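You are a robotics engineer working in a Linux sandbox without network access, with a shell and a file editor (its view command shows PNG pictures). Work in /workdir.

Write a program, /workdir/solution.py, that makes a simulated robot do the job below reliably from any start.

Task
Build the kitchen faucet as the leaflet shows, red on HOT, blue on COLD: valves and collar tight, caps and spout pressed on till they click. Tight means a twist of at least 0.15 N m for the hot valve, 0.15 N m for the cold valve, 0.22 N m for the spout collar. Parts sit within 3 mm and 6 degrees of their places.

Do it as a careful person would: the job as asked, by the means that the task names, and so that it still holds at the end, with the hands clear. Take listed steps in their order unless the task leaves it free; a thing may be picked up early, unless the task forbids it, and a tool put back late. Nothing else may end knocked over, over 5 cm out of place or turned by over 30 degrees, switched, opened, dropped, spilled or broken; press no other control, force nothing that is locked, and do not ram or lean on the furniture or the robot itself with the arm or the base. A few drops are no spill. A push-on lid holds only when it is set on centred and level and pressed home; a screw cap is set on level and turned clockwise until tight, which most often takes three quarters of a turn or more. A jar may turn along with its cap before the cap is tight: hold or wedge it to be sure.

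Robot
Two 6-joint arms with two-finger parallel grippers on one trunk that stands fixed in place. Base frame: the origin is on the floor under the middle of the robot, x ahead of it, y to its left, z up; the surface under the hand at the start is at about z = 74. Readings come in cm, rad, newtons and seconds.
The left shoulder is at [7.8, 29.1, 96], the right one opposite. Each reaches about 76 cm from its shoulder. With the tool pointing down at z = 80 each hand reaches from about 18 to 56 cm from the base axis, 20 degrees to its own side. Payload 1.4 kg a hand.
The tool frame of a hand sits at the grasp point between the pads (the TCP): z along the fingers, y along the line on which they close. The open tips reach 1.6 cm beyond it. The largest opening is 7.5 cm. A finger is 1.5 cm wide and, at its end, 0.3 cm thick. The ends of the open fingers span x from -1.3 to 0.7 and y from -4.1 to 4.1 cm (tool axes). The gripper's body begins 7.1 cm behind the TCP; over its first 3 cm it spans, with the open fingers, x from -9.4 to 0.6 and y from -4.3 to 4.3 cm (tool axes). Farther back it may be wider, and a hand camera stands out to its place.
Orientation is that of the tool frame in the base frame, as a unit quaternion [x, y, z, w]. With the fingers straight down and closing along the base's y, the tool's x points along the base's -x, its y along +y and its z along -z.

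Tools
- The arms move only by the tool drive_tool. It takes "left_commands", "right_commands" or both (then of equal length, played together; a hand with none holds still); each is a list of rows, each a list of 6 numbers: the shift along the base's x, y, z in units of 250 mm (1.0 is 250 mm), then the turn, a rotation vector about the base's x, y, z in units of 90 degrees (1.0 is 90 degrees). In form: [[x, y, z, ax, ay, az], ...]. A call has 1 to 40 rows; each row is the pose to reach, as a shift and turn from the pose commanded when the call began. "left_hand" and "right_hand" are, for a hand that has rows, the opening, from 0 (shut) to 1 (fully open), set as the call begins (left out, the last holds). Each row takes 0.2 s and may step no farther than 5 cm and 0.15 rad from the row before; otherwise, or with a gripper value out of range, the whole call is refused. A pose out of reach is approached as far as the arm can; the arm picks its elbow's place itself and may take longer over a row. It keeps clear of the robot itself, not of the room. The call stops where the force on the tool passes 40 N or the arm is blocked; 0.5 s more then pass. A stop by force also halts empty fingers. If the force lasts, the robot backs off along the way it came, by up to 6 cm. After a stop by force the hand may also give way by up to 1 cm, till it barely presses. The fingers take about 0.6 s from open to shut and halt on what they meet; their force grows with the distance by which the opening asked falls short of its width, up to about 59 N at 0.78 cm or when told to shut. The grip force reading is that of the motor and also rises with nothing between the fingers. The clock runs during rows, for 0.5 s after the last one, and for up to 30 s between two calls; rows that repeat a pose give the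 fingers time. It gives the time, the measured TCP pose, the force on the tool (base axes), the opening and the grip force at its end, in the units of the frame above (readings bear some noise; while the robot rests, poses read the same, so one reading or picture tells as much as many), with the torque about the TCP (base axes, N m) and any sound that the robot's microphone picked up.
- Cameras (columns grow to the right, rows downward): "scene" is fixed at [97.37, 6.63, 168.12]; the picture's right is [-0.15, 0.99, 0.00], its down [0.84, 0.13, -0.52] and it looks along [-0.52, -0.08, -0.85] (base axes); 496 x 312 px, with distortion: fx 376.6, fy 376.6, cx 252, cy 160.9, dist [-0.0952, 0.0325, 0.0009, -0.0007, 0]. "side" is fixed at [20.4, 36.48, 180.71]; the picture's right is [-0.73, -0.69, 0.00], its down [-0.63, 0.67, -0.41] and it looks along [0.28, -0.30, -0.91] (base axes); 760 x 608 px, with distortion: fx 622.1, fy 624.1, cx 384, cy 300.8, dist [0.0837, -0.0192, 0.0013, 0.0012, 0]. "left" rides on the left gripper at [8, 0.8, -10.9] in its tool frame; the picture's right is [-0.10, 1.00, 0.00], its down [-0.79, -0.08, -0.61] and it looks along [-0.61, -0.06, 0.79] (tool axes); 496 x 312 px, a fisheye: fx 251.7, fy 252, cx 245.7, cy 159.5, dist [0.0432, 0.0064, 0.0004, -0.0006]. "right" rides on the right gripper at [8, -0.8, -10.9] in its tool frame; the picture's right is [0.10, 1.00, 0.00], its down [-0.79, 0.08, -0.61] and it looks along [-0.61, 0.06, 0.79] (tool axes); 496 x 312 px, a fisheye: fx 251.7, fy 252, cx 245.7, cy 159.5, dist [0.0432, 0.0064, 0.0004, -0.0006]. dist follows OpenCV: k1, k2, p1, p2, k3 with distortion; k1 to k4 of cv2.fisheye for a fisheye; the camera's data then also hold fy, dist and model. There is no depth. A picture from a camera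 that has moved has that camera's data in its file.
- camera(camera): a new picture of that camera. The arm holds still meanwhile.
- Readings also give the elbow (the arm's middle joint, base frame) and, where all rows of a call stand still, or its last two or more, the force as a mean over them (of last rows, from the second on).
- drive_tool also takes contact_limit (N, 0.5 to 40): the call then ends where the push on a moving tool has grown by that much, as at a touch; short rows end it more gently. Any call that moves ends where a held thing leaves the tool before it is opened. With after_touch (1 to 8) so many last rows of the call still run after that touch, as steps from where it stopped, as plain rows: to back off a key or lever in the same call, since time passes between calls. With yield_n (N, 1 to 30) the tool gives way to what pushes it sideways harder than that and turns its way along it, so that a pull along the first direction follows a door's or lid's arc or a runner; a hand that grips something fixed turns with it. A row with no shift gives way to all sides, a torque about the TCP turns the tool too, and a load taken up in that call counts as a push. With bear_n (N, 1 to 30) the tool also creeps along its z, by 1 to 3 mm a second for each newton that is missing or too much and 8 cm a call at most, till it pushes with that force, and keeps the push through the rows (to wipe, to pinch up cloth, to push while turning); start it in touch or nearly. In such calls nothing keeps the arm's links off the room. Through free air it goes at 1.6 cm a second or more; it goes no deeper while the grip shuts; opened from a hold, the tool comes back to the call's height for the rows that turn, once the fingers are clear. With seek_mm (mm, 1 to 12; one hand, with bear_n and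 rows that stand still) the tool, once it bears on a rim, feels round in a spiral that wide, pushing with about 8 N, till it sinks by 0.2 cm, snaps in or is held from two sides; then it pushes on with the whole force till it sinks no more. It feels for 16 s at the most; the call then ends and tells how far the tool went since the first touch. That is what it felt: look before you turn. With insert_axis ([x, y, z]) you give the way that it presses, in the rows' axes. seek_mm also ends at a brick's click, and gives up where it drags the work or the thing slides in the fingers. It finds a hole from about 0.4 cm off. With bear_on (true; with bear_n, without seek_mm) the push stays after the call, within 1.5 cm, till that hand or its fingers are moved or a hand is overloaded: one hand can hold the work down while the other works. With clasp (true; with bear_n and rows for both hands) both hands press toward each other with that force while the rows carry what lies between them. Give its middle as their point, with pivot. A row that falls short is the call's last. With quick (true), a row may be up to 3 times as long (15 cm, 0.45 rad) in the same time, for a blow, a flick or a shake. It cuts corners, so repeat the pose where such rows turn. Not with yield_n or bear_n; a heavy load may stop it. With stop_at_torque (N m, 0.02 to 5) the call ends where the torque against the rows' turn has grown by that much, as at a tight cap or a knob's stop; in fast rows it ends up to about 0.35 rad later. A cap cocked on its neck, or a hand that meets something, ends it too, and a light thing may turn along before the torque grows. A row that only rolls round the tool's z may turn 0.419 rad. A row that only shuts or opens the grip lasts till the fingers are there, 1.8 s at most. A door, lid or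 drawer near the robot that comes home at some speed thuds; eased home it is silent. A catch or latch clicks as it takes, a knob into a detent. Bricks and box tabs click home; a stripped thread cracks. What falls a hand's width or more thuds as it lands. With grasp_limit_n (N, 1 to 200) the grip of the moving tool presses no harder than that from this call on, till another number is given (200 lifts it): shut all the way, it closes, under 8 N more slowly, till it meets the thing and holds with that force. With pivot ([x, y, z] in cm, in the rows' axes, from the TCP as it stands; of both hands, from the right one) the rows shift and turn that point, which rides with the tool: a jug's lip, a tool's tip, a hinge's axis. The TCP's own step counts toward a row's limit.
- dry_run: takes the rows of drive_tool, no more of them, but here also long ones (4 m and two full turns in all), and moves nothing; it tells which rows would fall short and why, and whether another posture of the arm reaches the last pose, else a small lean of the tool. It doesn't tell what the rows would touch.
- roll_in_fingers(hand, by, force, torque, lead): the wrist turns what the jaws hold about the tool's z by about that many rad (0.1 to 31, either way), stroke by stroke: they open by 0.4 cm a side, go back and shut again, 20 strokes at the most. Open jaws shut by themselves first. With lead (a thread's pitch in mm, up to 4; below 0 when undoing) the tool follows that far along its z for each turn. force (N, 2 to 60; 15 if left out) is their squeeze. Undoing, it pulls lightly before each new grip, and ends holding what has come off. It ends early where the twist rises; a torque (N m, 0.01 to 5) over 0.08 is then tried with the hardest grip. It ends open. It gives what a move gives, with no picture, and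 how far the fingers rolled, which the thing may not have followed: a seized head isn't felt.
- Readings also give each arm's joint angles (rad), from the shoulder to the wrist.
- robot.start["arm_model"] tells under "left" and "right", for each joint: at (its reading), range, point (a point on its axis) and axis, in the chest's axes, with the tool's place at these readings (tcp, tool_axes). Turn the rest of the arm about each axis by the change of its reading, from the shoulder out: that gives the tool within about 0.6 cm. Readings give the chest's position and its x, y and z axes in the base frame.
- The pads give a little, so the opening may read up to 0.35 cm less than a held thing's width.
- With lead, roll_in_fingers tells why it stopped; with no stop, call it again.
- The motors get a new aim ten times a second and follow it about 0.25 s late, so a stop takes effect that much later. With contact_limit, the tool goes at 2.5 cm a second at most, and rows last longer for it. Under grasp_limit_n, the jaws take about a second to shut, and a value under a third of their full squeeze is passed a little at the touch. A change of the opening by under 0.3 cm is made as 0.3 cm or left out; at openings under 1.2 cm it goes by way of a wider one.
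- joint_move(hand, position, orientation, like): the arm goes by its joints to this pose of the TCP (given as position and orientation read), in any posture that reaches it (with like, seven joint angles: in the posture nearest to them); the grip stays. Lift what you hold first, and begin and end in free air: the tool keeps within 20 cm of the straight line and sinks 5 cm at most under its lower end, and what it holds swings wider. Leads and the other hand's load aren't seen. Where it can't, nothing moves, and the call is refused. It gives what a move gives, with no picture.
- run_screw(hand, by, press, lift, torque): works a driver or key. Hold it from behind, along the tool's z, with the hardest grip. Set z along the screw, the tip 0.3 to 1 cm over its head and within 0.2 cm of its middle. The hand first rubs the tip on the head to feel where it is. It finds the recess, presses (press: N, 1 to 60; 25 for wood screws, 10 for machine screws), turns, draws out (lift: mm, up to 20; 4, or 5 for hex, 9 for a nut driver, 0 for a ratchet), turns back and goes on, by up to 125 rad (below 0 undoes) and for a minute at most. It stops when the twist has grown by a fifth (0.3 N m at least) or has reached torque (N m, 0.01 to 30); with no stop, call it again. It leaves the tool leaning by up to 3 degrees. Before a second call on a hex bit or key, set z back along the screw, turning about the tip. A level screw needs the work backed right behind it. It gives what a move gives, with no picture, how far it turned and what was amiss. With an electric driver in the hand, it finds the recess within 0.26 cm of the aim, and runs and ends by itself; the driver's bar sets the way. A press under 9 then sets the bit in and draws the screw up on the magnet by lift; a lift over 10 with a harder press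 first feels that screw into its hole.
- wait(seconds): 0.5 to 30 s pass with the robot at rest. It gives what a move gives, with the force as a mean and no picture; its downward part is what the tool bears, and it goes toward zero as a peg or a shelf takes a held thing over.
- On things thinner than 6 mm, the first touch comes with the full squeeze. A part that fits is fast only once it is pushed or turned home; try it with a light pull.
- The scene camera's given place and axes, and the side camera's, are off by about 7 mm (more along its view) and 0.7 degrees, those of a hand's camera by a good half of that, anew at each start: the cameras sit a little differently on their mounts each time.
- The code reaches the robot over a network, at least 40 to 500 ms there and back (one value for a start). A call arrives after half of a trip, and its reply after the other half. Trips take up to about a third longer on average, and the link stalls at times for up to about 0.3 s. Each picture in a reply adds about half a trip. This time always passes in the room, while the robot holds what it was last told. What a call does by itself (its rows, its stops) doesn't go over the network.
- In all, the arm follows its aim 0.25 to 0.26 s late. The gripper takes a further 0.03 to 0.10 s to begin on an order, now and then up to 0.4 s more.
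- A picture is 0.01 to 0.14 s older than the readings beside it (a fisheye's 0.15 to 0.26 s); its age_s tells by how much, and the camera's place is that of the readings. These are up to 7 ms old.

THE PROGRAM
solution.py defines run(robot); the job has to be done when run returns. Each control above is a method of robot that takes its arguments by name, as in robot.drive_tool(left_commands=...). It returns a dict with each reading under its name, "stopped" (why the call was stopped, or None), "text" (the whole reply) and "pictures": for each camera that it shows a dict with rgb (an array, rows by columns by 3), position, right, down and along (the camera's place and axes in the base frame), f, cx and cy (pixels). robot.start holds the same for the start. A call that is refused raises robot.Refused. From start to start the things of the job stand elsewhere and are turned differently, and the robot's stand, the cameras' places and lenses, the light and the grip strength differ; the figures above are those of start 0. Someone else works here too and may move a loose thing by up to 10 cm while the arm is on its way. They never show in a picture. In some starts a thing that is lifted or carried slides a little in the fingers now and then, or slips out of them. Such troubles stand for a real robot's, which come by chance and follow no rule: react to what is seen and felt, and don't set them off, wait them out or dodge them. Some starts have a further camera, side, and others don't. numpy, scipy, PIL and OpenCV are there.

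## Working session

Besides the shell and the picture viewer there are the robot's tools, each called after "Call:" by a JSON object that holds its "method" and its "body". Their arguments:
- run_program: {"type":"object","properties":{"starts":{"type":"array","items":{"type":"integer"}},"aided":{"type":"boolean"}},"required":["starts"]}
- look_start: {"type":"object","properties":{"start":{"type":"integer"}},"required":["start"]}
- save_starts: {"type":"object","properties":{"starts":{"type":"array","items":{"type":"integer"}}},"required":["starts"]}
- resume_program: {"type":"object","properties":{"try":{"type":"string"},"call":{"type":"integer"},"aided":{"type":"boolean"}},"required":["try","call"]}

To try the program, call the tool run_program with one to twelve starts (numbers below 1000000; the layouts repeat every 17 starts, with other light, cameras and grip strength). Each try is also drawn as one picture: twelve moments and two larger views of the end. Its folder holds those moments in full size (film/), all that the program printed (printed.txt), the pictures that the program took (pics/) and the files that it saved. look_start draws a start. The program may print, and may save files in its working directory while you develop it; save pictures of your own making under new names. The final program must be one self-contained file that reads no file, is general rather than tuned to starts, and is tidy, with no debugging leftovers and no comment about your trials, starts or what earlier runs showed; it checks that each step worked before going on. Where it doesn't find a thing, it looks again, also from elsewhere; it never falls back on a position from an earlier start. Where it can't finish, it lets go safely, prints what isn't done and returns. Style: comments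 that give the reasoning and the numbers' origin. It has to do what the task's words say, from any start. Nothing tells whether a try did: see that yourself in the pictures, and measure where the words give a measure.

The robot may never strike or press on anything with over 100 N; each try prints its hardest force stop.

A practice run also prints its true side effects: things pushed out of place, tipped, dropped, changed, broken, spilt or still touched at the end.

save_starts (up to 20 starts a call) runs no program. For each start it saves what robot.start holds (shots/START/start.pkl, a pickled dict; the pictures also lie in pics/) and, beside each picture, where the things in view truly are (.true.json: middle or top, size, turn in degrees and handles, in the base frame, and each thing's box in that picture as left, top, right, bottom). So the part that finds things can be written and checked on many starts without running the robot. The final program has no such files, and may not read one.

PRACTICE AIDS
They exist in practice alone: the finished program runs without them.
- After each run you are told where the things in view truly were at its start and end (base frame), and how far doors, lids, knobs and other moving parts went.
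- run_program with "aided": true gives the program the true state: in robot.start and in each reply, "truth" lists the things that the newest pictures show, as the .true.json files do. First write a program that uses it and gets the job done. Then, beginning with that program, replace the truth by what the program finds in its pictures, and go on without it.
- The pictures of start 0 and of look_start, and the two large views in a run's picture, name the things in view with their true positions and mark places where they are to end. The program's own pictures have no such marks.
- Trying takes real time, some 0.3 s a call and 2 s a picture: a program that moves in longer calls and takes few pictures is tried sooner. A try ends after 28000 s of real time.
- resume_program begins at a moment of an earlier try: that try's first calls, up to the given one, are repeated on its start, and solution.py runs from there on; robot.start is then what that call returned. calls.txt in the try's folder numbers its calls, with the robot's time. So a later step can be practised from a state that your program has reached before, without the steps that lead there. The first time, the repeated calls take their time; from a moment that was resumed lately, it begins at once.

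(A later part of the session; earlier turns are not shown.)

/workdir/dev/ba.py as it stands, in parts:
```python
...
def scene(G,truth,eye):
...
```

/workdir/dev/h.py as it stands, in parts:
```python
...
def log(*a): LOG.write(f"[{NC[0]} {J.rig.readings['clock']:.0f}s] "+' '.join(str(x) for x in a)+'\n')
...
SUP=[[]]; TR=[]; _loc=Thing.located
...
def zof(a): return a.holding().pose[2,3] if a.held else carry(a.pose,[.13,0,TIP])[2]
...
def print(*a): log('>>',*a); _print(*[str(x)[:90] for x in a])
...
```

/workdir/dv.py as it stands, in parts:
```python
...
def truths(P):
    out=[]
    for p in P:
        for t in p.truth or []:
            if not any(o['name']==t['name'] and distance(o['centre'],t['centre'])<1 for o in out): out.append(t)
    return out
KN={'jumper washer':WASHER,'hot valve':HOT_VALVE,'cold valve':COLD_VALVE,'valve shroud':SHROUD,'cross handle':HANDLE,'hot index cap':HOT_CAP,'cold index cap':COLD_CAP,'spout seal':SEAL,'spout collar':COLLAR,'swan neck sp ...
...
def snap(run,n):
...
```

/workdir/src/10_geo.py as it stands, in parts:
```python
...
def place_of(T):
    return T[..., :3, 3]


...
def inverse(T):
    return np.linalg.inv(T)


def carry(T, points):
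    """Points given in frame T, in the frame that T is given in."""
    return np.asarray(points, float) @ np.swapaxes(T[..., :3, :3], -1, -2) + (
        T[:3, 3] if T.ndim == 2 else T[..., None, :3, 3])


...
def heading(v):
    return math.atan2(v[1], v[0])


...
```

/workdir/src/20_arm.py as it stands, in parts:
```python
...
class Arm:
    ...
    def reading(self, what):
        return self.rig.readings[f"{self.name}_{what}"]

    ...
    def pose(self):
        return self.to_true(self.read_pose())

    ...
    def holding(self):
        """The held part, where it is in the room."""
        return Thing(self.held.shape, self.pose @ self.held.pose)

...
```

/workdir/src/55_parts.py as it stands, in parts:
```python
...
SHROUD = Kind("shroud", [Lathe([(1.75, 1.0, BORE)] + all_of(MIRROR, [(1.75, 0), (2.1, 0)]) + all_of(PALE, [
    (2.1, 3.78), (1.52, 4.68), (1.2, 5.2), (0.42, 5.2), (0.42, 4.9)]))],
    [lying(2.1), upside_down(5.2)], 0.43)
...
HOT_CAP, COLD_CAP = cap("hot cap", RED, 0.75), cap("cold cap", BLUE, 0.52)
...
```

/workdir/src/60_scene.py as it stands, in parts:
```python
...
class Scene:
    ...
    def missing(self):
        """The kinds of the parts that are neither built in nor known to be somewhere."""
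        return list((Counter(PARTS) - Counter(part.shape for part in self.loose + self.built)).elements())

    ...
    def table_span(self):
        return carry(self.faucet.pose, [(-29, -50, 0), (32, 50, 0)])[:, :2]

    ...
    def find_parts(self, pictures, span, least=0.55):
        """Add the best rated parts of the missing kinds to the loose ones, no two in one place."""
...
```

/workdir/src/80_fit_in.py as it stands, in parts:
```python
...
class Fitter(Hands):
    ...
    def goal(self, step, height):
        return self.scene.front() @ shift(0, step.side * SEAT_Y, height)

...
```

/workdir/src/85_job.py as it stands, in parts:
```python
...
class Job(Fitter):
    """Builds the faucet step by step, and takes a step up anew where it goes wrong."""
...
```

```bash
cd /workdir && cat src/80_fit_in.py
```

```text
# ------------------------------------------------------------------ the leaflet's steps

class Step:
    """One step of the leaflet. The heights are those of the part's foot: where it first can meet
    what it goes onto, below which it is surely on, where it is let go, and where it ends. side
    is 1 for HOT, -1 for COLD. A part that clicks takes a push (N); one that screws, a twist (N m)."""

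    def __init__(self, kind, side, entry, inside, release, seated, push=0.0, twist=0.0):
        self.kind, self.side, self.push, self.twist = kind, side, push, twist
        self.entry, self.inside, self.release, self.seated = entry, inside, release, seated
        self.name = {1: "hot ", 0: "", -1: "cold "}[side] + kind.name.split()[-1]
        # The handles have to stand square and the spout to face the front; the others may have any turn.
        self.period = kind.period if kind in (HANDLE, SPOUT) else 0.0


STEPS = (
    # The fingers can't open inside of the seat, so the washer falls its last 6 mm.
    [Step(WASHER, side, SEAT_TOP, 79.85, 79.4, 78.8) for side in (1, -1)]
    # A valve goes over the washer's stem, and its thread then draws it in by 5 mm.
    + [Step(kind, side, 81.6, 80.6, 80.0, 79.5, twist=0.15) for kind, side in ((HOT_VALVE, 1), (COLD_VALVE, -1))]
    + [Step(SHROUD, side, 81.9, 79.1, DECK_TOP, DECK_TOP) for side in (1, -1)]
    + [Step(HANDLE, side, 86.2, 84.1, 83.6, 83.6) for side in (1, -1)]
    + [Step(kind, side, 86.2, 85.75, 85.25, 85.25, push=16) for kind, side in ((HOT_CAP, 1), (COLD_CAP, -1))]
    # The finger in the seal doesn't pass over the post, so the seal is let go at its top.
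    + [Step(SEAL, 0, POST_TOP + 0.2, 81.0, 80.8, DECK_TOP), Step(COLLAR, 0, POST_TOP, 79.9, 79.4, 78.9, twist=0.22),
       Step(SPOUT, 0, 83.7, 82.4, 81.5, 81.5, push=27)])


def next_try(misses):
    """Where to try a part next, off the measured middle of its place: the likeliest spot that no miss rules out."""
    spots = np.array([(x, y, 0) for x in np.arange(-10, 11) for y in np.arange(-10, 11)]) * 0.05
    odds = np.exp(-0.5 * (spots ** 2).sum(1) / 0.17 ** 2)
    for miss in misses:
        odds *= 1 - 0.9 * np.exp(-0.5 * ((spots - miss) ** 2).sum(1) / 0.1 ** 2)
    return spots[odds.argmax()]


class Fitter(Hands):
    """Puts held parts into their places, and screws them tight."""

    def goal(self, step, height):
        return self.scene.front() @ shift(0, step.side * SEAT_Y, height)

    def approach_height(self, step):
        """From this height of its foot on, a part is well clear of what stands in its place."""
        tops = [solid.pose[2, 3] + solid.half[2] for solid in solids_of(self.scene.built)
                if over([solid], place_of(self.goal(step, 0))[None])[0]]
        return max(tops + [step.entry]) + 2.3

    def over_goal(self, arm, step, height):
        """The tool pose that has the held part in line with its place, its foot at this height."""
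        return turned_like(self.goal(step, height), arm.holding().pose, step.period) @ arm.grip.offer @ inverse(arm.held.pose)

    def sideways(self, arm, step):
        """How far the held part's foot is off the axis of its place."""
        return (place_of(arm.holding().pose @ inverse(arm.grip.offer)) - place_of(self.goal(step, 0))) * [1, 1, 0]

    # -------------------------------------------------------------- measuring at the faucet

    def anchored(self, picture, step, others, whole=None):
        """The picture with its place taken from the faucet in it, which is surer than the arm's readings."""
        fit = Fit(whole or self.scene.whole(), picture, shift(*place_of(self.goal(step, step.entry))), spread_of(0.25, 0.01), others)
        if fit.support > 0.3 and fit.count > 40:
            picture.put(self.scene.faucet.pose @ inverse(fit.pose) @ picture.pose, 0.03)
        return picture

    def post_watcher(self, arm, step, unlike=()):
        """Bring the other hand to where it sees the place of the arm's part from the side, if it can.

        A part swings about the line on which the fingers close, so it shows best along that."""
        watcher, put = self.other(arm), self.over_goal(arm, step, step.release)
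        points = carry(self.goal(step, step.entry), [(x, y, z) for x in (-0.7, 0.7) for y in (-0.7, 0.7) for z in (0.1, 1.2)])
        azimuth = wrap(heading(put[:, 1]) - heading(points[0] - arm_base(watcher.side)), math.pi)
        hands = [arm.pose, put, raised(backed(put, HANDLING[step.kind].clear_way(inverse(arm.held.pose))), 0.6)]
        pose, cost = self.viewpoint_for(watcher, points, 1.0, 21.0, azimuth, unlike,
                                        hiding=[Fingers(arm.width, self.over_goal(arm, step, step.entry + 0.6))],
                                        solids=[solid for hand in hands for solid in arm_solids(arm, hand)])
        if cost < 12:
            with contextlib.suppress(Setback):
                self.go(watcher, pose, opening=FULL_OPENING)

    def measure(self, arm, step, may_have_slid=False, twice=False):
        """See where the held part is: from its own hand and from the other, which may take two views."""
        pictures = [self.look(arm), self.look(self.other(arm))]
        if twice:
            self.post_watcher(arm, step, pictures[1:])
            pictures.append(self.look(self.other(arm)))
        held, fingers = arm.holding(), Fingers(arm.width, arm.pose)
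        pictures = [self.anchored(picture, step, [held, fingers]) for picture in pictures]
        # The fingers fix it along their y; across that it may have slid or swung.
        pivot, others = arm.pose @ shift(*PAD), [self.scene.whole(), fingers]
        seen = held.located(pictures, spread_of((0.2, 0.15, 0.2), (0.012, 0.025, 0.02)), others, pivot)
        if may_have_slid:
            swing = 0.2 if step.kind.size > 1.4 else 0.04      # a cap is too small to show its lean
            slid = held.located(pictures, spread_of((0.5, 0.15, 0.5), (0.03, swing, 0.1)), others, pivot)
            seen = slid if slid.support > 1.12 * seen.support else seen
        if seen.support < 0.35 * step.kind.usual:
            raise Setback(f"the {step.kind.name} can't be made out in the hand")
        arm.held = Thing(step.kind, inverse(arm.pose) @ seen.pose)
        return distance(place_of(seen.pose), place_of(held.pose)) + 3 * angle_between(seen.pose, turned_like(held.pose, seen.pose, step.period))

    # -------------------------------------------------------------- putting in

    def line_up(self, arm, step, twice):
        """Bring the held part to just over its place, measuring till that changes nothing much."""
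        self.measure(arm, step, may_have_slid=True, twice=twice)
        for _ in range(3):
            self.insist(arm.drive([self.over_goal(arm, step, height) for height in (arm.holding().pose[2, 3], step.entry + 0.6)], step=0.8))
            if self.measure(arm, step, twice=twice) < 0.25:
                break

    def insert(self, arm, step, put):
        """Lower the held part into its place, and press it home if it has to click."""
        self.go(arm, raised(put, self.approach_height(step) - step.release))
        self.post_watcher(arm, step)
        misses = []
        while len(misses) < 12:
            if len(misses) % 3 == 0:
                self.line_up(arm, step, twice=bool(misses) or step.kind is SPOUT)
            aim, clicks, entered = next_try(misses), self.rig.clicks, []
            arm.settle(shift(*aim) @ self.over_goal(arm, step, step.entry + 0.6))

            def steer():     # once it has entered, the part is guided by what it goes onto
                if arm.holding().pose[2, 3] < step.entry - 0.1:
                    return np.zeros(3)
                entered.append(self.sideways(arm, step))
                return aim - entered[-1]

            def clicked():
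                return self.rig.clicks > clicks

            depth = arm.holding().pose[2, 3] - step.release + 0.7 * (step.kind is not WASHER)
            if step.kind is WASHER:
                depth = min(depth, carry(arm.pose, hand_shape(arm.side, arm.width)[0][:, :3])[:, 2].min() - SEAT_TOP - 0.3)
            self.sink(arm, depth, 4.0, steer, clicked)
            if step.push and not clicked() and arm.holding().pose[2, 3] < step.inside + 0.35:
                self.press(arm, step.push)
            if clicked() or arm.holding().pose[2, 3] < step.inside:
                return
            misses.append(entered[-1] if entered else aim)
            self.relax(arm)
            self.insist(arm.nudge((step.entry + 0.7 - arm.holding().pose[2, 3]) * UP, step=0.5))
        self.insist(arm.nudge((self.approach_height(step) - step.entry) * UP, step=1.0))
        raise Setback(f"the {step.name} doesn't go in")

    def slip_on(self, arm):
        """Draw the seal's pinched side out over the post's edge, till its free side bears on the post."""
        outward = unit(arm.pose[:3, 1] * [1, 1, 0]) * np.sign(arm.grip.place[1, 3])
        self.relax(arm)
        arm.settle(shift(*(0.55 * outward + 0.1 * UP)) @ arm.pose, 0.1)

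    def ease_down(self, step, seal):
        """Free a seal that hangs cocked on its post: one fingertip wipes its high side off the
        top, then both push it down, astride the post. Returns the arm that has done it."""
        high, opening = -unit(seal.pose[:3, 2] * [1, 1, 0]), 2.4
        azimuths, tilts = np.meshgrid(np.radians(np.arange(-180, 180, 10)), np.arange(0, 0.8, 0.08))
        tools = self.goal(step, POST_TOP + 0.25) @ pointing(azimuths.ravel(), tilts.ravel()) @ shift(-0.55, 0, -TIP)
        costs = np.array([strain(arm, raised(tools, 1.0), opening, self.solids(arm, other_parked=True))
                          + strain(arm, np.array([raised(tools, -1.5), raised(tools, 4.0)]), opening, []).sum(0)
                          + 3 * tilts.ravel() ** 2 - 6 * (tools[:, :3, 1] @ high) ** 2 for arm in self.arms])
        which, k = np.unravel_index(costs.argmin(), costs.shape)
        arm, astride = self.arms[which], tools[k]
        start = astride @ shift(y=-1.5 * np.sign(astride[:3, 1] @ high))
        self.park(self.other(arm))
        self.go(arm, raised(start, 3.0), opening=opening)
        self.approach(arm, start)
        self.approach(arm, astride)
        self.sink(arm, 1.8, 8.0, lambda: (place_of(astride) - place_of(arm.pose)) * [1, 1, 0])
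        self.insist(arm.drive([arm.pose, raised(astride, 1.0), raised(astride, 4.0)], step=1.0))
        arm.hold_still(1, opening=FULL_OPENING)
        return arm

    def check(self, arm, step, goal, guesses):
        """Look at the part that the arm has just let go of, which is to be at goal and may be at one
        of the guesses. Returns it as it is seen, and whether it sits in its place."""
        in_place = Thing(WASHER_STEM if step.kind is WASHER else step.kind, goal.pose)
        pictures, others = [self.look(arm), self.look(self.other(arm))], [Fingers(arm.width, arm.pose)]
        for last in (False, True):
            pictures = [self.anchored(picture, step, others + [goal]) for picture in pictures]
            others = others + [self.scene.whole()]
            seated = in_place.located(pictures, spread_of(0.1, 0.03), others)
            astray = max((Thing(step.kind, guess).located(pictures, spread_of(0.4, 0.15), others) for guess in guesses),
                         key=lambda part: part.support)
            seen = astray if astray.support > 1.2 * seated.support else seated
            seen.rating = seen.support / step.kind.usual
            # The task allows 3 mm and 6 degrees.
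            askew = angle_between(seen.pose, turned_like(goal.pose, seen.pose, step.period))
            sits = seen.rating > 0.5 and distance(seen.middle, goal.middle) < 0.35 and askew < (0.1 if step.period else 0.2)
            if sits or last:
                return seen, sits
            self.unseen = solids_of([goal] + [Thing(step.kind, guess) for guess in guesses])
            pictures, others = self.try_looks(arm, [(goal.middle, 0.5, 17 + step.kind.size, {"azimuth": a}) for a in (-0.6, 0.6)]), []
            self.unseen = []

    def square_up(self, step, spout):
        """Swivel the spout till its outlet faces the front within 1.3 degrees, which is 2.5 mm there."""
        goal, grip = self.goal(step, step.seated), on_arc(0.8, 0)
        planner = Planner(SPOUT, self.scene, {}, [])
        self.scene.built.remove(spout)
        planner.solids = {arm: self.solids(arm, other_parked=True) for arm in self.arms}
        whole = self.scene.whole()
        self.scene.built.append(spout)
        ways = [(cost + 2 * (tilt - 0.15) ** 2, arm, tool) for arm in self.arms
                for tilt, cost, tool in zip(TILTS, *planner.reaches(arm, grip, goal, np.abs(TILTS - 0.4) < 0.5))]
        cost, arm, tool = min(ways, key=lambda way: way[0])
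        held, aim = inverse(goal) @ tool, 0.0
        for tried in range(5):
            # From above, the line of its arc shows against the faucet's edges.
            pictures = self.try_looks(arm, [(carry(goal, (-4, 0, 6)), slant, 27.0, {}) for slant in (0.0, 0.35)])
            seen = Thing(SPOUT, spout.pose).located([self.anchored(picture, step, [], whole) for picture in pictures],
                                                    spread_of(0.15, (0.01, 0.01, 0.05)), [whole], goal @ shift(z=15))
            askew = heading((inverse(goal) @ seen.pose)[:, 0])
            spout.pose = goal @ spin(Z, askew)
            if abs(askew) < 0.022 or tried == 4 or cost > 10 or seen.support < 0.5 * SPOUT.usual:
                return
            aim -= 0.7 * askew * (tried > 0)      # what is left after a turn is the arm's own error
            self.go(arm, backed(spout.pose @ held, 5.0), opening=grip.opening)
            if self.approach(arm, spout.pose @ held):
                arm.hold_still(1, opening=0.0)
                arm.settle(goal @ spin(Z, aim) @ held)
            self.let_go(arm, grip.opening, 5.0)

    # -------------------------------------------------------------- screwing

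    def strokes(self, centre, opening):
        """The arm, the tool's tilt, and the first azimuth and the sweep of the longest stroke that is clear."""
        best = (-np.inf,)
        azimuths, tilts = np.radians(np.arange(-180, 181, 10)), np.arange(0.1, 0.95, 0.08)
        for arm in self.arms:
            tools = centre @ pointing(azimuths[None], tilts[:, None] + 0 * azimuths) @ shift(*-PAD)
            costs = (strain(arm, tools, opening, self.solids(arm, other_parked=True))
                     + strain(arm, raised(tools, -0.4), opening, []) + strain(arm, raised(tools, 7), opening, []))
            for (k, tilt), sixths in itertools.product(enumerate(tilts), (1, 2, 3)):
                worst = np.lib.stride_tricks.sliding_window_view(costs[k], 6 * sixths + 1).max(1)
                worth = 0.6 * sixths - worst.min() - 3 * (tilt - 0.26) ** 2
                if worth > best[0]:
                    best = worth, arm, tilt, azimuths[worst.argmin() + 6 * sixths], sixths * math.pi / 3
        if best[0] < -10:
            raise Setback("there is no room for the hand to turn")
        return best[1:]

    def screw(self, step, part):
        """Turn the part clockwise, stroke by stroke, till it takes well over the twist that is asked."""
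        height, width = (81.8, 2.9) if step.kind is not COLLAR else (82.4, 3.3)
        centre, opening = self.goal(step, height), width + 1.5
        arm, tilt, first, sweep = self.strokes(centre, opening)

        def tools(start, end, press=0.0):
            azimuths = np.linspace(start, end, 2 + int(abs(end - start) / 0.11))[1:]
            return raised(centre, -press) @ pointing(azimuths, tilt) @ shift(*-PAD)

        def azimuth():
            return first + wrap(heading((inverse(centre) @ arm.pose)[:, 1]) - math.pi / 2 - first + sweep / 2) - sweep / 2

        self.park(self.other(arm))
        start = tools(first, first)[-1]
        self.go(arm, raised(start, 7.0), opening=opening)
        turned, idle, tight = 0.0, [], False
        there = self.approach(arm, start)
        while there and not tight and turned < 5 * 2 * math.pi:        # three turns are usual
            arm.hold_still(1, opening=0.0)
            there = width - 0.7 < arm.width < width + 0.4
            for _ in range(12 * there):
                # The thread only takes under a light push, which the soft joints give for 3.5 mm.
                if arm.drive(tools(azimuth(), first - sweep, 0.35), stop_at_torque=0.35):
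                    idle.append(arm.reading("ft_torque")[2])
                    break
                tight = self.holds_twist(arm, centre, np.median(idle or [0.1]) + step.twist + 0.2)
                if tight or azimuth() < first - sweep + 0.05:
                    break
            turned += first - azimuth()
            part.pose = self.goal(step, step.seated if tight else step.release) @ spin(Z, azimuth() + math.pi / 2)
            self.relax(arm)
            arm.hold_still(1, opening=opening)
            if there and not tight:
                self.insist(arm.drive(tools(azimuth(), first), turn=0.14))
                arm.settle(start, 0.12)
        self.insist(arm.nudge(7.0 * UP))
        if not tight:
            raise Setback(f"the {step.name} doesn't get tight")

    def holds_twist(self, arm, centre, twist):
        """Turn on by small steps; tells whether the twist then rises to this and stays."""
        twists = []
        for _ in range(8):
            self.insist(arm.drive(centre @ spin(Z, -0.04) @ inverse(centre) @ arm.to_true(arm.aim), rest=3))
            twists.append(arm.reading("ft_torque")[2])
            if len(twists) > 1 and min(twists[-2:]) > twist:
                return True
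            if len(twists) > 2 and twists[-1] < twists[-3] + 0.1 and twists[-1] < twist:
                break
        return False
```

```bash
cd /workdir && cat src/65_grips.py src/20_arm.py; cat /tmp/t6.out
```

```text
# ------------------------------------------------------------------ ways to hold the parts

PAD = np.array([0.05, 0.0, 0.7])     # the point between the pads that is brought onto a part
TILT_STEP = math.radians(7.5)
TILTS = TILT_STEP * np.arange(-24, 24)


class Grip:
    """A place on a part for the pads, which close along its y on that width. Only a grip that
    builds is steady enough to put the part in; the others serve to move it on the table.
    tilts (rad) is the range in which the tool may lean, if the part's shape doesn't tell that,
    offer how the part is held off line as it goes in, and give how far the fingers may sink in."""

    def __init__(self, place, width, cost=0.0, builds=True, tilts=None, offer=np.eye(4), give=0.75):
        self.place, self.width, self.cost, self.builds, self.tilts, self.offer = place, width, cost, builds, tilts, offer
        self.holds = lambda opening: max(width - give, EMPTY) < opening < width + 0.5
        self.opening = min(width + 2.0, FULL_OPENING)
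        self.tools = place @ pointing(0, TILTS) @ shift(*-PAD)


class Handling:
    """A kind's outline as an obstacle, its grips, and how many turns of it are alike to the hand."""

    def __init__(self, kind, grips, alike=24, solids=None):
        radii, heights = np.hypot(*kind.body[:, :2].T), kind.body[:, 2]
        self.kind, self.grips = kind, grips
        self.solids = solids or [drum(np.eye(4), radii.max() + 0.1, 0, heights.max() + 0.1)]
        self.spins = spin(Z, np.arange(alike) * 2 * math.pi / alike)
        self.points = kind.body[np.unique(np.round(kind.body / 0.5), axis=0, return_index=True)[1]]
        # Let go at under half the lean at which it would topple, a standing part rocks back.
        self.lean = min(0.45 * math.atan2(radii[heights < 0.2].max(), heights.mean()), 3 * TILT_STEP)
        self.barred = {grip: self.barred_tilts(grip) for grip in grips}

    def barred_tilts(self, grip):
        """The tilts at which the shutting hand would meet a thicker piece of the part first."""
        if grip.tilts is not None:
            return (TILTS < grip.tilts[0]) | (TILTS > grip.tilts[1])
        return np.array([Fingers(grip.width + 0.3, tool).contains(self.points).any() for tool in grip.tools])

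    def clear_way(self, tool):
        """How far a hand at this pose, in the part's frame, has to draw back to be clear of the part."""
        x, y, z = carry(inverse(tool), self.points).T
        return np.clip(TIP + 2.0 - z[(np.abs(y) < 4.5) & (x > -6) & (x < 2)].min(), 4.0, 9.0)


def end_to_end(length, cost):
    return Grip(shift(z=length / 2) @ spin(X, math.pi / 2), length, cost, builds=False)


def on_arc(angle, turn):
    """A grip on the spout's arc, angle from its top toward the outlet. The farther it is from
    the foot, the more the push that seats the spout twists it in the fingers."""
    lever = ARC_RADIUS * (1 + math.sin(angle))
    return Grip(shift(-lever, 0, ARC_HEIGHT + ARC_RADIUS * math.cos(angle)) @ spin(Z, turn), 1.8, (lever / 9) ** 2)


def by_wall(side):
    """The soft seal only stays round if it is pinched by its wall, with one fingertip in its hole.
    It is offered to its post with its free side low and a little beyond, to hook in behind that."""
    return Grip(shift(0, 1.385 * side, 1.1), 0.63, tilts=(-0.01, 0.55), offer=shift(y=-0.25 * side) @ spin(X, 0.18 * side))


def valve_handling(kind):
    return Handling(kind, [Grip(shift(z=5.1), 0.7), Grip(shift(z=1.55), 2.9, 0.7, builds=False), end_to_end(6.7, 2.5)],
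                    solids=[drum(np.eye(4), 1.5, 0, 3.7), drum(np.eye(4), 0.7, 3.7, 6.7)])


HANDLING = {each.kind: each for each in [
    Handling(WASHER, [Grip(shift(z=2.25), 0.54), Grip(shift(z=0.5), 1.84, 1.0, builds=False)]),
    valve_handling(HOT_VALVE), valve_handling(COLD_VALVE),
    Handling(SHROUD, [Grip(shift(z=2.3), 4.2)]),
    # A handle is held by two opposite balls, or between its arms, where the fingers may reach the hub.
    Handling(HANDLE, [Grip(shift(z=0.8), 6.0), Grip(shift(z=0.8) @ spin(Z, math.pi / 4), 4.9, 1.5, builds=False, give=3.0)], alike=4),
    # A cap is held high, or the fingertips would land on the handle before it clicks.
    Handling(HOT_CAP, [Grip(shift(z=1.35), 1.94)]), Handling(COLD_CAP, [Grip(shift(z=1.35), 1.94)]),
    Handling(SEAL, [by_wall(-1), by_wall(1)]),
    Handling(COLLAR, [Grip(shift(z=3.3), 3.3), end_to_end(4.8, 1.5)]),
    Handling(SPOUT, [on_arc(angle, 0) for angle in (-0.6, -0.15, 0.35, 0.8)] + [on_arc(-0.6, math.pi)]
             + [Grip(shift(z=6.5) @ spin(Z, turn), 1.8, 1.5) for turn in (-math.pi / 2, math.pi / 2)], alike=1,
             solids=[drum(np.eye(4), 1.1, 0, 13), block(shift(-ARC_RADIUS), 6.4, 0.9, 13, 17.1),
                     drum(shift(-2 * ARC_RADIUS), 1.1, 8.7, 13)])]}


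def solids_of(things):
    return [solid for thing in things for solid in placed(thing.pose, HANDLING[thing.shape].solids)]


def upright(pose):
    return abs(pose[2, 2]) > 0.8


# ------------------------------------------------------------------ choosing a way

class Move:
    """A part's way from one place to the next: the tool's poses where it takes it and lets go,
    and the pose in which it then rests, which is None if that is its place in the faucet."""

    def __init__(self, cost=np.inf, arm=None, grip=None, pick=None, put=None, rest=None):
        self.cost, self.arm, self.grip, self.pick, self.put, self.rest = cost, arm, grip, pick, put, rest


class Planner:
    """Finds the next move that brings a part nearer to its goal.

    Where no grip suits both its place and the goal, the part is set down on the way: standing
    if that can be done, else lying but better turned. solids[arm] is what an arm must keep
    clear of, and shunned are tool poses at which something went wrong before."""

    RESTAGING = 1.5      # the cost of setting a part down and taking it anew

    def __init__(self, kind, scene, solids, shunned):
        self.kind, self.handling, self.scene, self.solids, self.shunned = kind, HANDLING[kind], scene, solids, shunned
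        self.ways = [(arm, grip) for arm in solids for grip in self.handling.grips]

    def reaches(self, arm, grip, pose, wanted, askews=(0.0,), lift=3.0, on_ground=True):
        """For each wanted tilt of the grip: the least cost of having the hand on a part at this
        pose, and the tool's pose for it. A lying part may be taken askew; it swivels as the fingers shut."""
        tools = pose @ self.handling.spins[:, None] @ (grip.tools if on_ground else grip.offer @ grip.tools)
        pads = carry(tools, [PAD])[..., 0, :]
        askew = np.reshape(askews, (-1, 1, 1))
        tools = shift(*np.moveaxis(pads, -1, 0)) @ spin(Z, askew) @ shift(*np.moveaxis(-pads, -1, 0)) @ tools
        costs = 3 * askew ** 2 + 4 * tools[..., 2, 1] ** 2
        able = wanted & (tools[..., 2, 2] < -0.35) & (np.abs(tools[..., 2, 1]) < 0.6)
        able[able] = arm.room(tools[able]) > 0.04
        some = tools[able]
        if on_ground:       # the fingertips stay 2 mm over it, so the pads may have to go higher on the part
            tips = carry(some, hand_shape(arm.side, grip.opening)[0][:, :3])
            rise = np.maximum((self.scene.ground(tips) + 0.2 - tips[..., 2]).max(-1, initial=0), 0)
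            tools[able] = some = raised(some, rise)
            costs[able] += np.where(rise < 1.0, 3 * rise ** 2, np.inf)
        way = np.array([some, backed(some, 2.5), backed(some, 5.0), raised(some, lift)])
        costs[able] += np.array([1, 0.5, 0.3, 0.3]) @ strain(arm, way, grip.opening, self.solids[arm])
        costs[able] += 0.15 * solve_joints(arm.side, some)[0][:, 5] ** 2      # other things alike, the wrist stays straight
        for bad in self.shunned:
            costs[able] += 3 * np.exp(-(angle_between(bad, some) / 0.4) ** 2 - ((place_of(some) - place_of(bad)) ** 2).sum(1) / 9)
        if len(askews) > 1:
            able &= costs < 12
            local = inverse(tools[able]) @ pose
            able[able] = ~np.any([Fingers(grip.opening - 0.4, shift(z=-back)).contains(carry(local, self.handling.points)).any(-1)
                                  for back in (0, 1.5, 3)], axis=0)
        costs = np.where(able, costs, np.inf).reshape(-1, len(TILTS))
        best = costs.argmin(0), np.arange(len(TILTS))
        return costs[best], tools.reshape(-1, len(TILTS), 4, 4)[best]

    def builds(self, goal, lift):
        """For each arm, grip and tilt, the move's end that puts the part in at the goal."""
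        ends = {}
        for arm, grip in self.ways:
            costs, tools = self.reaches(arm, grip, goal, ~self.handling.barred[grip] & grip.builds, lift=lift, on_ground=False)
            # With the fingers nearly upright the push goes straight through the grip. Leaning
            # backward, the hand sees the part end-on and stands in the other one's view.
            costs = costs + 2 * (TILTS - 0.15) ** 2 + 8 * np.minimum(TILTS, 0) ** 2
            ends[arm, grip] = [Move(cost, put=tool) for cost, tool in zip(costs, tools)]
        return ends

    def best(self, pose, ends, askews=(0.0,)):
        """The cheapest move that begins with the part at this pose and has one of these ends."""
        moves = [Move()]
        for arm, grip in self.ways:
            onward = np.array([end.cost for end in ends[arm, grip]])
            costs, tools = self.reaches(arm, grip, pose, np.isfinite(onward), askews)
            k = np.argmin(costs + onward)
            end = ends[arm, grip][k]
            moves.append(Move(costs[k] + onward[k] + grip.cost, arm, grip, tools[k], end.put, end.rest))
        return min(moves, key=lambda move: move.cost)

    def widened(self, ends, rests, keep=True):
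        """The ends that leave the part at one of the rests for a further move, and the given ones if kept."""
        wider = {way: [move if keep else Move() for move in moves] for way, moves in ends.items()}
        for rest in rests:
            onward = self.best(rest, ends).cost + self.RESTAGING
            most = int((self.handling.lean if upright(rest) else 3 * TILT_STEP) / TILT_STEP + 0.1)
            for arm, grip in self.ways if onward < 20 else []:
                free = ~self.handling.barred[grip]
                costs, tools = self.reaches(arm, grip, rest, free)
                # Held at a neighbouring tilt, the part is let go leaning and drops into its rest.
                for k, lean in itertools.product(np.flatnonzero(costs < 20), range(-most, most + 1)):
                    held, cost = (k + lean) % len(TILTS), onward + costs[k] + 0.4 * lean ** 2
                    if free[held] and cost < wider[arm, grip][held].cost:
                        wider[arm, grip][held] = Move(cost, put=tools[k], rest=rest)
        return wider

    def plan(self, pose, goal, lift, spots, for_later=False):
        """The first move of the best way to the goal; for later, that one has to end on the table."""
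        askews = (0.0,) if upright(pose) else np.radians([0, 15, -15, 30, -30])
        standing = [shift(*spot) for spot in spots if self.kind is not SPOUT]
        lying = [shift(*spot) @ spin(Z, yaw) @ rest for spot in spots[:4] for yaw in np.arange(8) * math.pi / 4
                 for rest in self.kind.rests if not upright(rest)]
        ends = self.builds(goal, lift)
        if for_later:
            return self.best(pose, self.widened(ends, standing, keep=False), askews)
        for rests, good_enough in (([], 2.5), (standing, 7.0), (lying, np.inf)):
            ends = self.widened(ends, rests)
            move = self.best(pose, ends, askews)
            if move.cost < good_enough:
                break
        return move


def free_spots(scene, solids, count=9):
    """Places on the table, well apart, that have room round them and are handy for an arm or both."""
    places = carry(scene.faucet.pose, [(x, y, TABLE) for x in np.arange(-22, 20, 1.5) for y in np.arange(-42, 43, 1.5)])
    room = np.min([solid.gap(places + 1.0 * UP) for solid in solids], axis=0)
    spans = np.linalg.norm(places[:, None, :2] - [arm_base(side)[:2] for side in SIDES.values()], axis=-1)
    worth = np.minimum(room, 8) - 0.15 * np.abs(spans.min(1) - 34) - 0.1 * np.maximum(spans.max(1) - 45, 0).clip(0, 15)
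    worth[(room < 4) | (places[:, 0] < 22)] = -np.inf
    spots = []
    while len(spots) < count and worth.max() > -np.inf:
        spots.append(places[worth.argmax()])
        worth[np.linalg.norm(places - spots[-1], axis=1) < 7] = -np.inf
    return spots


# ------------------------------------------------------------------ moving an arm

FULL_OPENING = 7.5
EMPTY = 0.12      # fingers that shut closer than this hold nothing
# Set-up errors of an arm, as one vector: joint zero offsets (degrees), sag of the joints
# under the arm's weight (degrees at full lever), shift (cm) and turn (degrees) of its camera.
OFFSETS, SAG, CAMERA_SHIFT, CAMERA_TURN = slice(0, 6), slice(6, 10), slice(10, 13), slice(13, 16)
ERROR_SPREAD = np.r_[[1.5] * 6, [0.4] * 4, 0.25, 0.25, 0.45, [0.4] * 3]


def joint_errors(q, errors):
    """True minus read joint angles."""
    upper = q[..., 1]
    fore = upper + q[..., 2] - math.pi / 2
    hand = fore + q[..., 3] - math.pi / 2
    # Horizontal levers (cm) of the three links, weighted by the mass that each joint bears.
    r1, r2, r3 = UPPER_ARM * np.sin(upper), 24.5 * np.cos(fore) + 6 * np.sin(fore), -12 * np.sin(hand)
    load = np.stack([(r1 + 0.7 * r2 + 0.3 * r3) / 30, (r2 + 0.5 * r3) / 25, r3 / 12,
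                     np.cos(q[..., 4]) * np.cos(hand)], -1)
    degrees = errors[OFFSETS] + np.zeros_like(q)
    degrees[..., 1:5] += errors[SAG] * load
    return np.radians(degrees)


class Setback(Exception):
    """Something didn't go as planned, and the step has to be taken up anew."""


class Rig:
    """Makes the robot's calls and keeps its latest readings."""

    def __init__(self, robot):
        self.robot, self.readings, self.clicks = robot, robot.start, 0
        self.berth = 0.0         # extra room (cm) between the arms, once the robot has found them too close

    def call(self, name, **arguments):
        try:
            reply = getattr(self.robot, name)(**arguments)
        except self.robot.Refused as refusal:
            raise Setback(f"a call was refused: {refusal}") from refusal
        if "clock" in reply:
            self.readings = reply
        self.clicks += any("heard" in line and ("snap" in line or "click" in line) for line in reply["text"].splitlines())
        self.berth = min(self.berth + 1.0 * ("meet the other arm" in reply["text"]), 3.0)
        return reply


class Arm:
    """One arm. Its methods take and give true poses; the readings' errors are dealt with here."""

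    def __init__(self, rig, name):
        self.rig, self.name, self.side = rig, name, SIDES[name]
        self.errors, self.fingertips = np.zeros(len(ERROR_SPREAD)), None
        self.aim = self.read_pose()          # the pose last commanded, as the robot reckons it
        self.opening = self.width
        self.held = self.grip = None         # the part in the hand, with its pose in the tool frame, and how it is held
        self.slipped = False                 # whether that part has been felt to leave it
        camera = rig.robot.start["pictures"][name]
        axes = np.array([camera["right"], camera["down"], camera["along"]], float).T
        self.given_mount = inverse(self.aim) @ frame(camera["position"], Rotation.from_matrix(axes).as_rotvec())

    def reading(self, what):
        return self.rig.readings[f"{self.name}_{what}"]

    def read_pose(self):
        return frame(self.reading("position"), Rotation.from_quat(self.reading("orientation")).as_rotvec())

    def to_true(self, T):
        q = solve_joints(self.side, T)[0]
        return forward(self.side, q + joint_errors(q, self.errors))

    def to_read(self, T):
        q = solve_joints(self.side, T)[0]
        return forward(self.side, q - joint_errors(q, self.errors))

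    @property
    def pose(self):
        return self.to_true(self.read_pose())

    @property
    def mount(self):
        """The camera's pose in the tool frame."""
        return self.given_mount @ frame(self.errors[CAMERA_SHIFT], np.radians(self.errors[CAMERA_TURN]))

    @property
    def width(self):
        return self.reading("gripper_width")

    def holding(self):
        """The held part, where it is in the room."""
        return Thing(self.held.shape, self.pose @ self.held.pose)

    def room(self, T):
        """How far (rad) poses are from the arm's limits; 10 cm of stretch count as one rad."""
        q, stretch = solve_joints(self.side, T)
        q = q - joint_errors(q, self.errors)
        inside = np.minimum(q - JOINT_RANGE[:, 0], JOINT_RANGE[:, 1] - q).min(-1)
        return np.minimum(inside, stretch / 10)

    def rows(self, poses):
        steps = (place_of(poses) - place_of(self.aim)) / 25
        return np.c_[steps, rotvec_between(self.aim, poses) / (math.pi / 2)].tolist()

    def send(self, poses, opening=None, **how):
        """One drive_tool call through these read poses. Tells whether it got to the last."""
        how[f"{self.name}_commands"] = self.rows(poses)
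        if opening is not None:
            self.opening = min(opening, FULL_OPENING)
            how[f"{self.name}_hand"] = self.opening / FULL_OPENING
        reply = self.rig.call("drive_tool", **how)
        if self.held is not None and "left the tool" in (reply["stopped"] or ""):
            self.slipped = True
        # After a stop or a pose out of reach, the robot goes on from where it is.
        self.aim = self.read_pose() if reply["stopped"] or "out of reach" in reply["text"] else poses[-1]
        return not reply["stopped"] and distance(place_of(self.aim), place_of(poses[-1])) < 1.0

    def drive(self, goals, step=3.0, turn=0.12, rest=0, **how):
        """Go through the true poses in straight lines, by step cm and turn rad a row at most."""
        poses, last = [], self.aim
        for goal in self.to_read(np.reshape(goals, (-1, 4, 4))):
            way, about = place_of(goal) - place_of(last), rotvec_between(last, goal)
            count = max(1, math.ceil(max(np.linalg.norm(way) / step, np.linalg.norm(about) / turn)))
            poses += [moved(last, way * k / count, about * k / count) for k in range(1, count + 1)]
            last = goal
        poses = np.array(poses + [last] * rest)
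        while len(poses):
            # A row's turn is counted from the call's start, so keep that under half a turn.
            too_far = np.linalg.norm(rotvec_between(self.aim, poses[:40]), axis=1) > 2.8
            count = int(np.argmax(too_far)) if too_far.any() else 40
            if not self.send(poses[:count], **how):
                return False
            poses = poses[count:]
        return True

    def hold_still(self, rows, **how):
        return self.send(np.tile(self.aim, (rows, 1, 1)), **how)

    def nudge(self, way, about=(0.0, 0.0, 0.0), **how):
        """Move from the commanded pose, so that the joints' lag is kept as it is."""
        return self.drive(moved(self.to_true(self.aim), way, about), **how)

    def settle(self, goal, within=0.06):
        """Take out the millimetres by which the sticking joints rest off their aim, sideways
        above all. Tells whether the hand is then at the goal, or something holds it off."""
        for _ in range(6):
            way, about = place_of(goal) - place_of(self.pose), rotvec_between(self.pose, goal)
            if np.linalg.norm(way * [1, 1, 0.4]) < within or distance(place_of(self.aim), place_of(self.read_pose())) > 0.9:
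                break
            self.nudge(0.6 * way, 0.6 * about * (np.linalg.norm(about) > 0.015))
        return distance(place_of(self.pose), place_of(goal)) < 0.3
```

```bash
cd /workdir && cat >> dev/h.py <<'E'
_press=Job.press
def press(s,arm,push):
    SINK[0]=[f"{zof(arm):.2f}/{arm.reading('force')[2]:.0f}"]; c=s.rig.clicks
    try: return _press(s,arm,push)
    finally: log(f'   press {push} click {s.rig.clicks-c}',*(SINK[0] if len(SINK[0])<16 else SINK[0][:4]+['..']+SINK[0][-11:]),f'foot {place_of(inverse(s.scene.faucet.pose)@arm.holding().pose)[:2]}'); SINK[0]=None
Job.press=press
_sq=Job.square_up
def square_up(s,step,spout):
    _tl=Job.try_looks
    def tlk(s,*a):
        y=math.degrees(heading((inverse(s.goal(step,0))@spout.pose)[:,0])); r=_tl(s,*a)
        log('   square: believed',round(y,1),'pics',NP[0],'truth',[(t['yaw'],t['centre']) for t in TRUTH[0] if 'swan' in t['name']]); return r
    Job.try_looks=tlk; CTX[0]='square'
    try: return _sq(s,step,spout)
    finally: Job.try_looks=_tl; log('   square end',round(math.degrees(heading((inverse(s.goal(step,0))@spout.pose)[:,0])),1),SUP[0][-1])
Job.square_up=square_up
E
sleep 200; cat /tmp/t6.out /tmp/a.txt /tmp/b.txt
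```

```text
0 24 0.6 t 6 22
   washer 1.07/0.2 shroud 0.72/0.2 handle 0.93/0.3 washer 0.93/0.3 shroud 0.83/0.4 handle 1.00/0.1 seal 1.19/0.2 hot va 1.10/0.2 hot ca 1.10/0.2 cold v 0.82/0.4 cold c 1.02/0.1 collar 0.78/0.5 spout 0.71/0.3  13
2 24 0.5 t 6 23
   washer 1.01/0.1 shroud 0.96/0.3 handle 1.26/0.1 washer 1.12/0.1 shroud 1.15/0.1 handle 0.99/0.4 seal 1.02/0.0 hot va 0.97/0.4 hot ca 0.97/0.2 cold v 1.00/0.1 cold c 1.02/0.2 collar 0.90/0.2 spout 0.73/0.1  13
4 26 0.7 t 6 22
   washer 0.83/0.0 shroud 0.87/0.3 handle 0.82/0.2 washer 0.72/0.3 shroud 1.19/0.2 handle 0.98/0.2 seal 1.15/0.2 hot va 0.89/0.1 hot ca 0.98/0.1 cold v 0.99/0.1 cold c 0.88/0.2 collar 1.04/0.1 spout 1.04/0.2  13
6 23 0.6 t 7 24
   washer 0.94/0.2 shroud 0.83/0.2 handle 0.97/0.1 washer 1.09/0.3 shroud 1.01/0.2 handle 0.97/0.2 seal 1.04/0.5 hot va 1.17/0.2 hot ca 0.90/0.4 cold v 1.03/0.1 cold c 0.96/0.2 collar 0.88/0.2 spout 0.96/0.4  13
8 24 0.6 t 6 21
   washer 0.91/0.2 shroud 0.89/0.5 handle MISSING washer 0.83/0.3 shroud 1.10/0.4 handle 1.09/0.1 seal 1.19/0.2 hot va 0.96/0.2 hot ca 1.06/0.1 cold v 0.88/0.2 cold c 0.64/0.5 collar 1.06/0.0 spout 0.69/0.5  12
10 22 0.7 t 6 21
   washer 0.84/0.6 shroud 1.01/0.3 handle 1.23/0.2 washer 0.88/0.3 shroud 1.09/0.2 handle 0.91/0.2 seal 1.00/0.8 hot va 0.92/0.2 hot ca 1.08/0.1 cold v 1.06/0.1 cold c 0.99/0.5 collar 1.06/0.1 spout 0.76/0.2  13
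1 19 0.5 t 6 21
   washer 0.87/0.3 shroud 0.98/0.4 handle 0.96/0.3 washer 1.09/0.2 shroud 0.85/0.4 handle 1.18/0.2 seal 1.08/0.1 hot va 1.20/0.1 hot ca 1.00/0.2 cold v MISSING cold c 0.65/0.1 collar MISSING spout 1.03/0.1  11
3 26 0.7 t 6 23
   washer 0.80/0.3 shroud 1.23/0.1 handle 0.91/0.1 washer 0.98/0.1 shroud 0.90/0.2 handle 1.12/0.2 seal 0.98/0.1 hot va 0.85/0.4 hot ca 0.89/0.1 cold v 0.66/0.3 cold c 0.96/0.1 collar 0.96/0.2 spout 0.63/0.4  13
5 14 0.7 t 6 21
   washer 1.01/0.2 shroud 1.08/0.2 handle 0.93/0.2 washer 1.05/0.3 shroud 0.88/0.4 handle MISSING seal 0.78/0.1 hot va 1.11/0.1 hot ca 0.65/1.2 cold v 0.98/0.3 cold c 0.64/0.2 collar 0.83/0.2 spout MISSING  11
7 25 0.6 t 7 24
   washer 0.98/0.3 shroud 1.26/0.3 handle 1.38/0.1 washer 1.06/0.4 shroud 0.87/0.2 handle 0.99/0.3 seal 1.24/0.3 hot va 1.14/0.3 hot ca 1.02/0.4 cold v 1.00/0.4 cold c 1.02/0.3 collar 0.86/0.1 spout 0.58/0.1  13
9 15 0.6 t 6 20
   washer 1.14/0.1 shroud 1.25/0.2 handle 1.34/0.2 washer 0.60/0.4 shroud 0.74/0.3 handle 0.69/0.0 seal 1.27/0.3 hot va 1.13/0.2 hot ca 0.57/0.1/T180 cold v MISSING cold c 1.08/0.2 collar MISSING spout MISSING  11
11 24 0.6 t 6 22
   washer 1.06/0.2 shroud 1.08/0.3 handle 1.08/0.3 washer 0.76/0.1 shroud 1.09/0.1 handle 0.94/0.3 seal 0.69/1.1/T-12 hot va 0.92/0.6 hot ca 1.11/0.3 cold v 0.99/0.4 cold c 0.89/0.2 collar 1.12/0.3 spout MISSING  12
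0 24 0.6 t 6 22
   washer 1.07/0.2 shroud 0.72/0.2 handle 0.93/0.3 washer 0.93/0.3 shroud 0.83/0.4 handle 1.00/0.1 seal 1.19/0.2 hot va 1.10/0.2 hot ca 1.10/0.2 cold v 0.82/0.4 cold c 1.02/0.1 collar 0.78/0.5 spout 0.71/0.3  13
2 24 0.5 t 6 23
   washer 1.01/0.1 shroud 0.96/0.3 handle 1.26/0.1 washer 1.12/0.1 shroud 1.15/0.1 handle 0.99/0.4 seal 1.02/0.0 hot va 0.97/0.4 hot ca 0.97/0.2 cold v 1.00/0.1 cold c 1.02/0.2 collar 0.90/0.2 spout 0.73/0.1  13
4 26 0.7 t 6 22
   washer 0.83/0.0 shroud 0.87/0.3 handle 0.82/0.2 washer 0.72/0.3 shroud 1.19/0.2 handle 0.98/0.2 seal 1.15/0.2 hot va 0.89/0.1 hot ca 0.98/0.1 cold v 0.99/0.1 cold c 0.88/0.2 collar 1.04/0.1 spout 1.04/0.2  13
6 23 0.6 t 7 24
   washer 0.94/0.2 shroud 0.83/0.2 handle 0.97/0.1 washer 1.09/0.3 shroud 1.01/0.2 handle 0.97/0.2 seal 1.04/0.5 hot va 1.17/0.2 hot ca 0.90/0.4 cold v 1.03/0.1 cold c 0.96/0.2 collar 0.88/0.2 spout 0.96/0.4  13
8 24 0.6 t 6 21
   washer 0.91/0.2 shroud 0.89/0.5 handle MISSING washer 0.83/0.3 shroud 1.10/0.4 handle 1.09/0.1 seal 1.19/0.2 hot va 0.96/0.2 hot ca 1.06/0.1 cold v 0.88/0.2 cold c 0.64/0.5 collar 1.06/0.0 spout 0.69/0.5  12
10 22 0.7 t 6 21
   washer 0.84/0.6 shroud 1.01/0.3 handle 1.23/0.2 washer 0.88/0.3 shroud 1.09/0.2 handle 0.91/0.2 seal 1.00/0.8 hot va 0.92/0.2 hot ca 1.08/0.1 cold v 1.06/0.1 cold c 0.99/0.5 collar 1.06/0.1 spout 0.76/0.2  13
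1 19 0.5 t 6 21
   washer 0.87/0.3 shroud 0.98/0.4 handle 0.96/0.3 washer 1.09/0.2 shroud 0.85/0.4 handle 1.18/0.2 seal 1.08/0.1 hot va 1.20/0.1 hot ca 1.00/0.2 cold v MISSING cold c 0.65/0.1 collar MISSING spout 1.03/0.1  11
3 26 0.7 t 6 23
   washer 0.80/0.3 shroud 1.23/0.1 handle 0.91/0.1 washer 0.98/0.1 shroud 0.90/0.2 handle 1.12/0.2 seal 0.98/0.1 hot va 0.85/0.4 hot ca 0.89/0.1 cold v 0.66/0.3 cold c 0.96/0.1 collar 0.96/0.2 spout 0.63/0.4  13
5 14 0.7 t 6 21
   washer 1.01/0.2 shroud 1.08/0.2 handle 0.93/0.2 washer 1.05/0.3 shroud 0.88/0.4 handle MISSING seal 0.78/0.1 hot va 1.11/0.1 hot ca 0.65/1.2 cold v 0.98/0.3 cold c 0.64/0.2 collar 0.83/0.2 spout MISSING  11
7 25 0.6 t 7 24
   washer 0.98/0.3 shroud 1.26/0.3 handle 1.38/0.1 washer 1.06/0.4 shroud 0.87/0.2 handle 0.99/0.3 seal 1.24/0.3 hot va 1.14/0.3 hot ca 1.02/0.4 cold v 1.00/0.4 cold c 1.02/0.3 collar 0.86/0.1 spout 0.58/0.1  13
9 15 0.6 t 6 20
   washer 1.14/0.1 shroud 1.25/0.2 handle 1.34/0.2 washer 0.60/0.4 shroud 0.74/0.3 handle 0.69/0.0 seal 1.27/0.3 hot va 1.13/0.2 hot ca 0.57/0.1/T180 cold v MISSING cold c 1.08/0.2 collar MISSING spout MISSING  11
11 24 0.6 t 6 22
   washer 1.06/0.2 shroud 1.08/0.3 handle 1.08/0.3 washer 0.76/0.1 shroud 1.09/0.1 handle 0.94/0.3 seal 0.69/1.1/T-12 hot va 0.92/0.6 hot ca 1.11/0.3 cold v 0.99/0.4 cold c 0.89/0.2 collar 1.12/0.3 spout MISSING  12
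```

```bash
cd /workdir && cat > dev/t15.py <<'E'
from dv import *
def redo(run,ns,kind):
    P=[snap(run,n) for n in ns]; p=P[0]; S=p.S
    for q in S.loose: q.rating=.9
    S.loose=[q for q in S.loose if q.shape is not kind or False]
    print(run,ns,[k.name for k in S.missing()])
    T=[t for t in truths(P) if KN.get(t['name']) is kind]; print('  truth',[(t['centre'],t['tilt']) for t in T])
    before=list(S.loose); S.find_parts(P,S.table_span())
    for q in S.loose:
        if q not in before: print('  ',q.shape.name,round(q.rating,2),carry(inverse(p.G),q.middle),'tilt',round(math.degrees(math.acos(np.clip(q.pose[2,2],-1,1)))))
redo('027_start6',range(111,121),SHROUD)
redo('027_start4',[202,203],COLD_CAP)
redo('027_start4',[202,203],HOT_CAP)
redo('027_start4',[233,234],HOT_CAP)
E
python3 - < dev/t15.py; grep -n "cap" runs/027_start4/log.txt | cut -c1-220 | tail -12
```

```text
027_start6 range(111, 121) ['shroud']
  truth [([53.5, 15.2, 81.0], 0), ([41.7, -1.1, 76.6], 180)]
027_start4 [202, 203] ['cold cap']
  truth [([20.2, 7.6, 74.8], 0)]
027_start4 [202, 203] ['hot cap']
  truth [([60.3, 26.1, 75.0], 87)]
   hot cap 0.6 [60.16 26.24 74.99] tilt 90
027_start4 [233, 234] ['hot cap']
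  truth [([31.1, 14.1, 74.8], 180)]
   hot cap 1.03 [31.23 14.02 74.83] tilt 180
289:[2111 3065s] STEP hot cap
290:[2111 3065s]    next_move hot cap left grip 0 cost 0.2 tilt 0>0 from [34.95 30.01 74.87] rest None
292:[2117 3077s]    next_move hot cap left grip 0 cost 0.2 tilt 0>0 from [34.98 30.14 74.87] rest None
314:[2314 3315s]    insert SETBACK the hot cap doesn't go in
315:[2314 3315s] >> Setback: the hot cap doesn't go in
319:[2339 3352s]    search pic 339 for ['hot cap'] near [34.74 29.9  74.81] {'reach': np.float64(11.077032961426898)} found [('hot cap', 0.9, [34.8, 29.9, 74.9])] truth [('hot index cap', [36.5, 29.0, 74.8], 180)]
320:[2339 3352s] STEP hot cap
321:[2339 3352s]    next_move hot cap left grip 0 cost 0.2 tilt 0>0 from [34.82 29.9  74.9 ] rest None
323:[2345 3363s]    next_move hot cap left grip 0 cost 0.2 tilt 0>0 from [34.83 30.   74.98] rest None
349:[2550 3616s]    insert SETBACK the hot cap doesn't go in
350:[2550 3616s] >> Setback: the hot cap doesn't go in
355:[2564 3642s] >> Not done: hot cap, cold cap, seal, collar, spout
```

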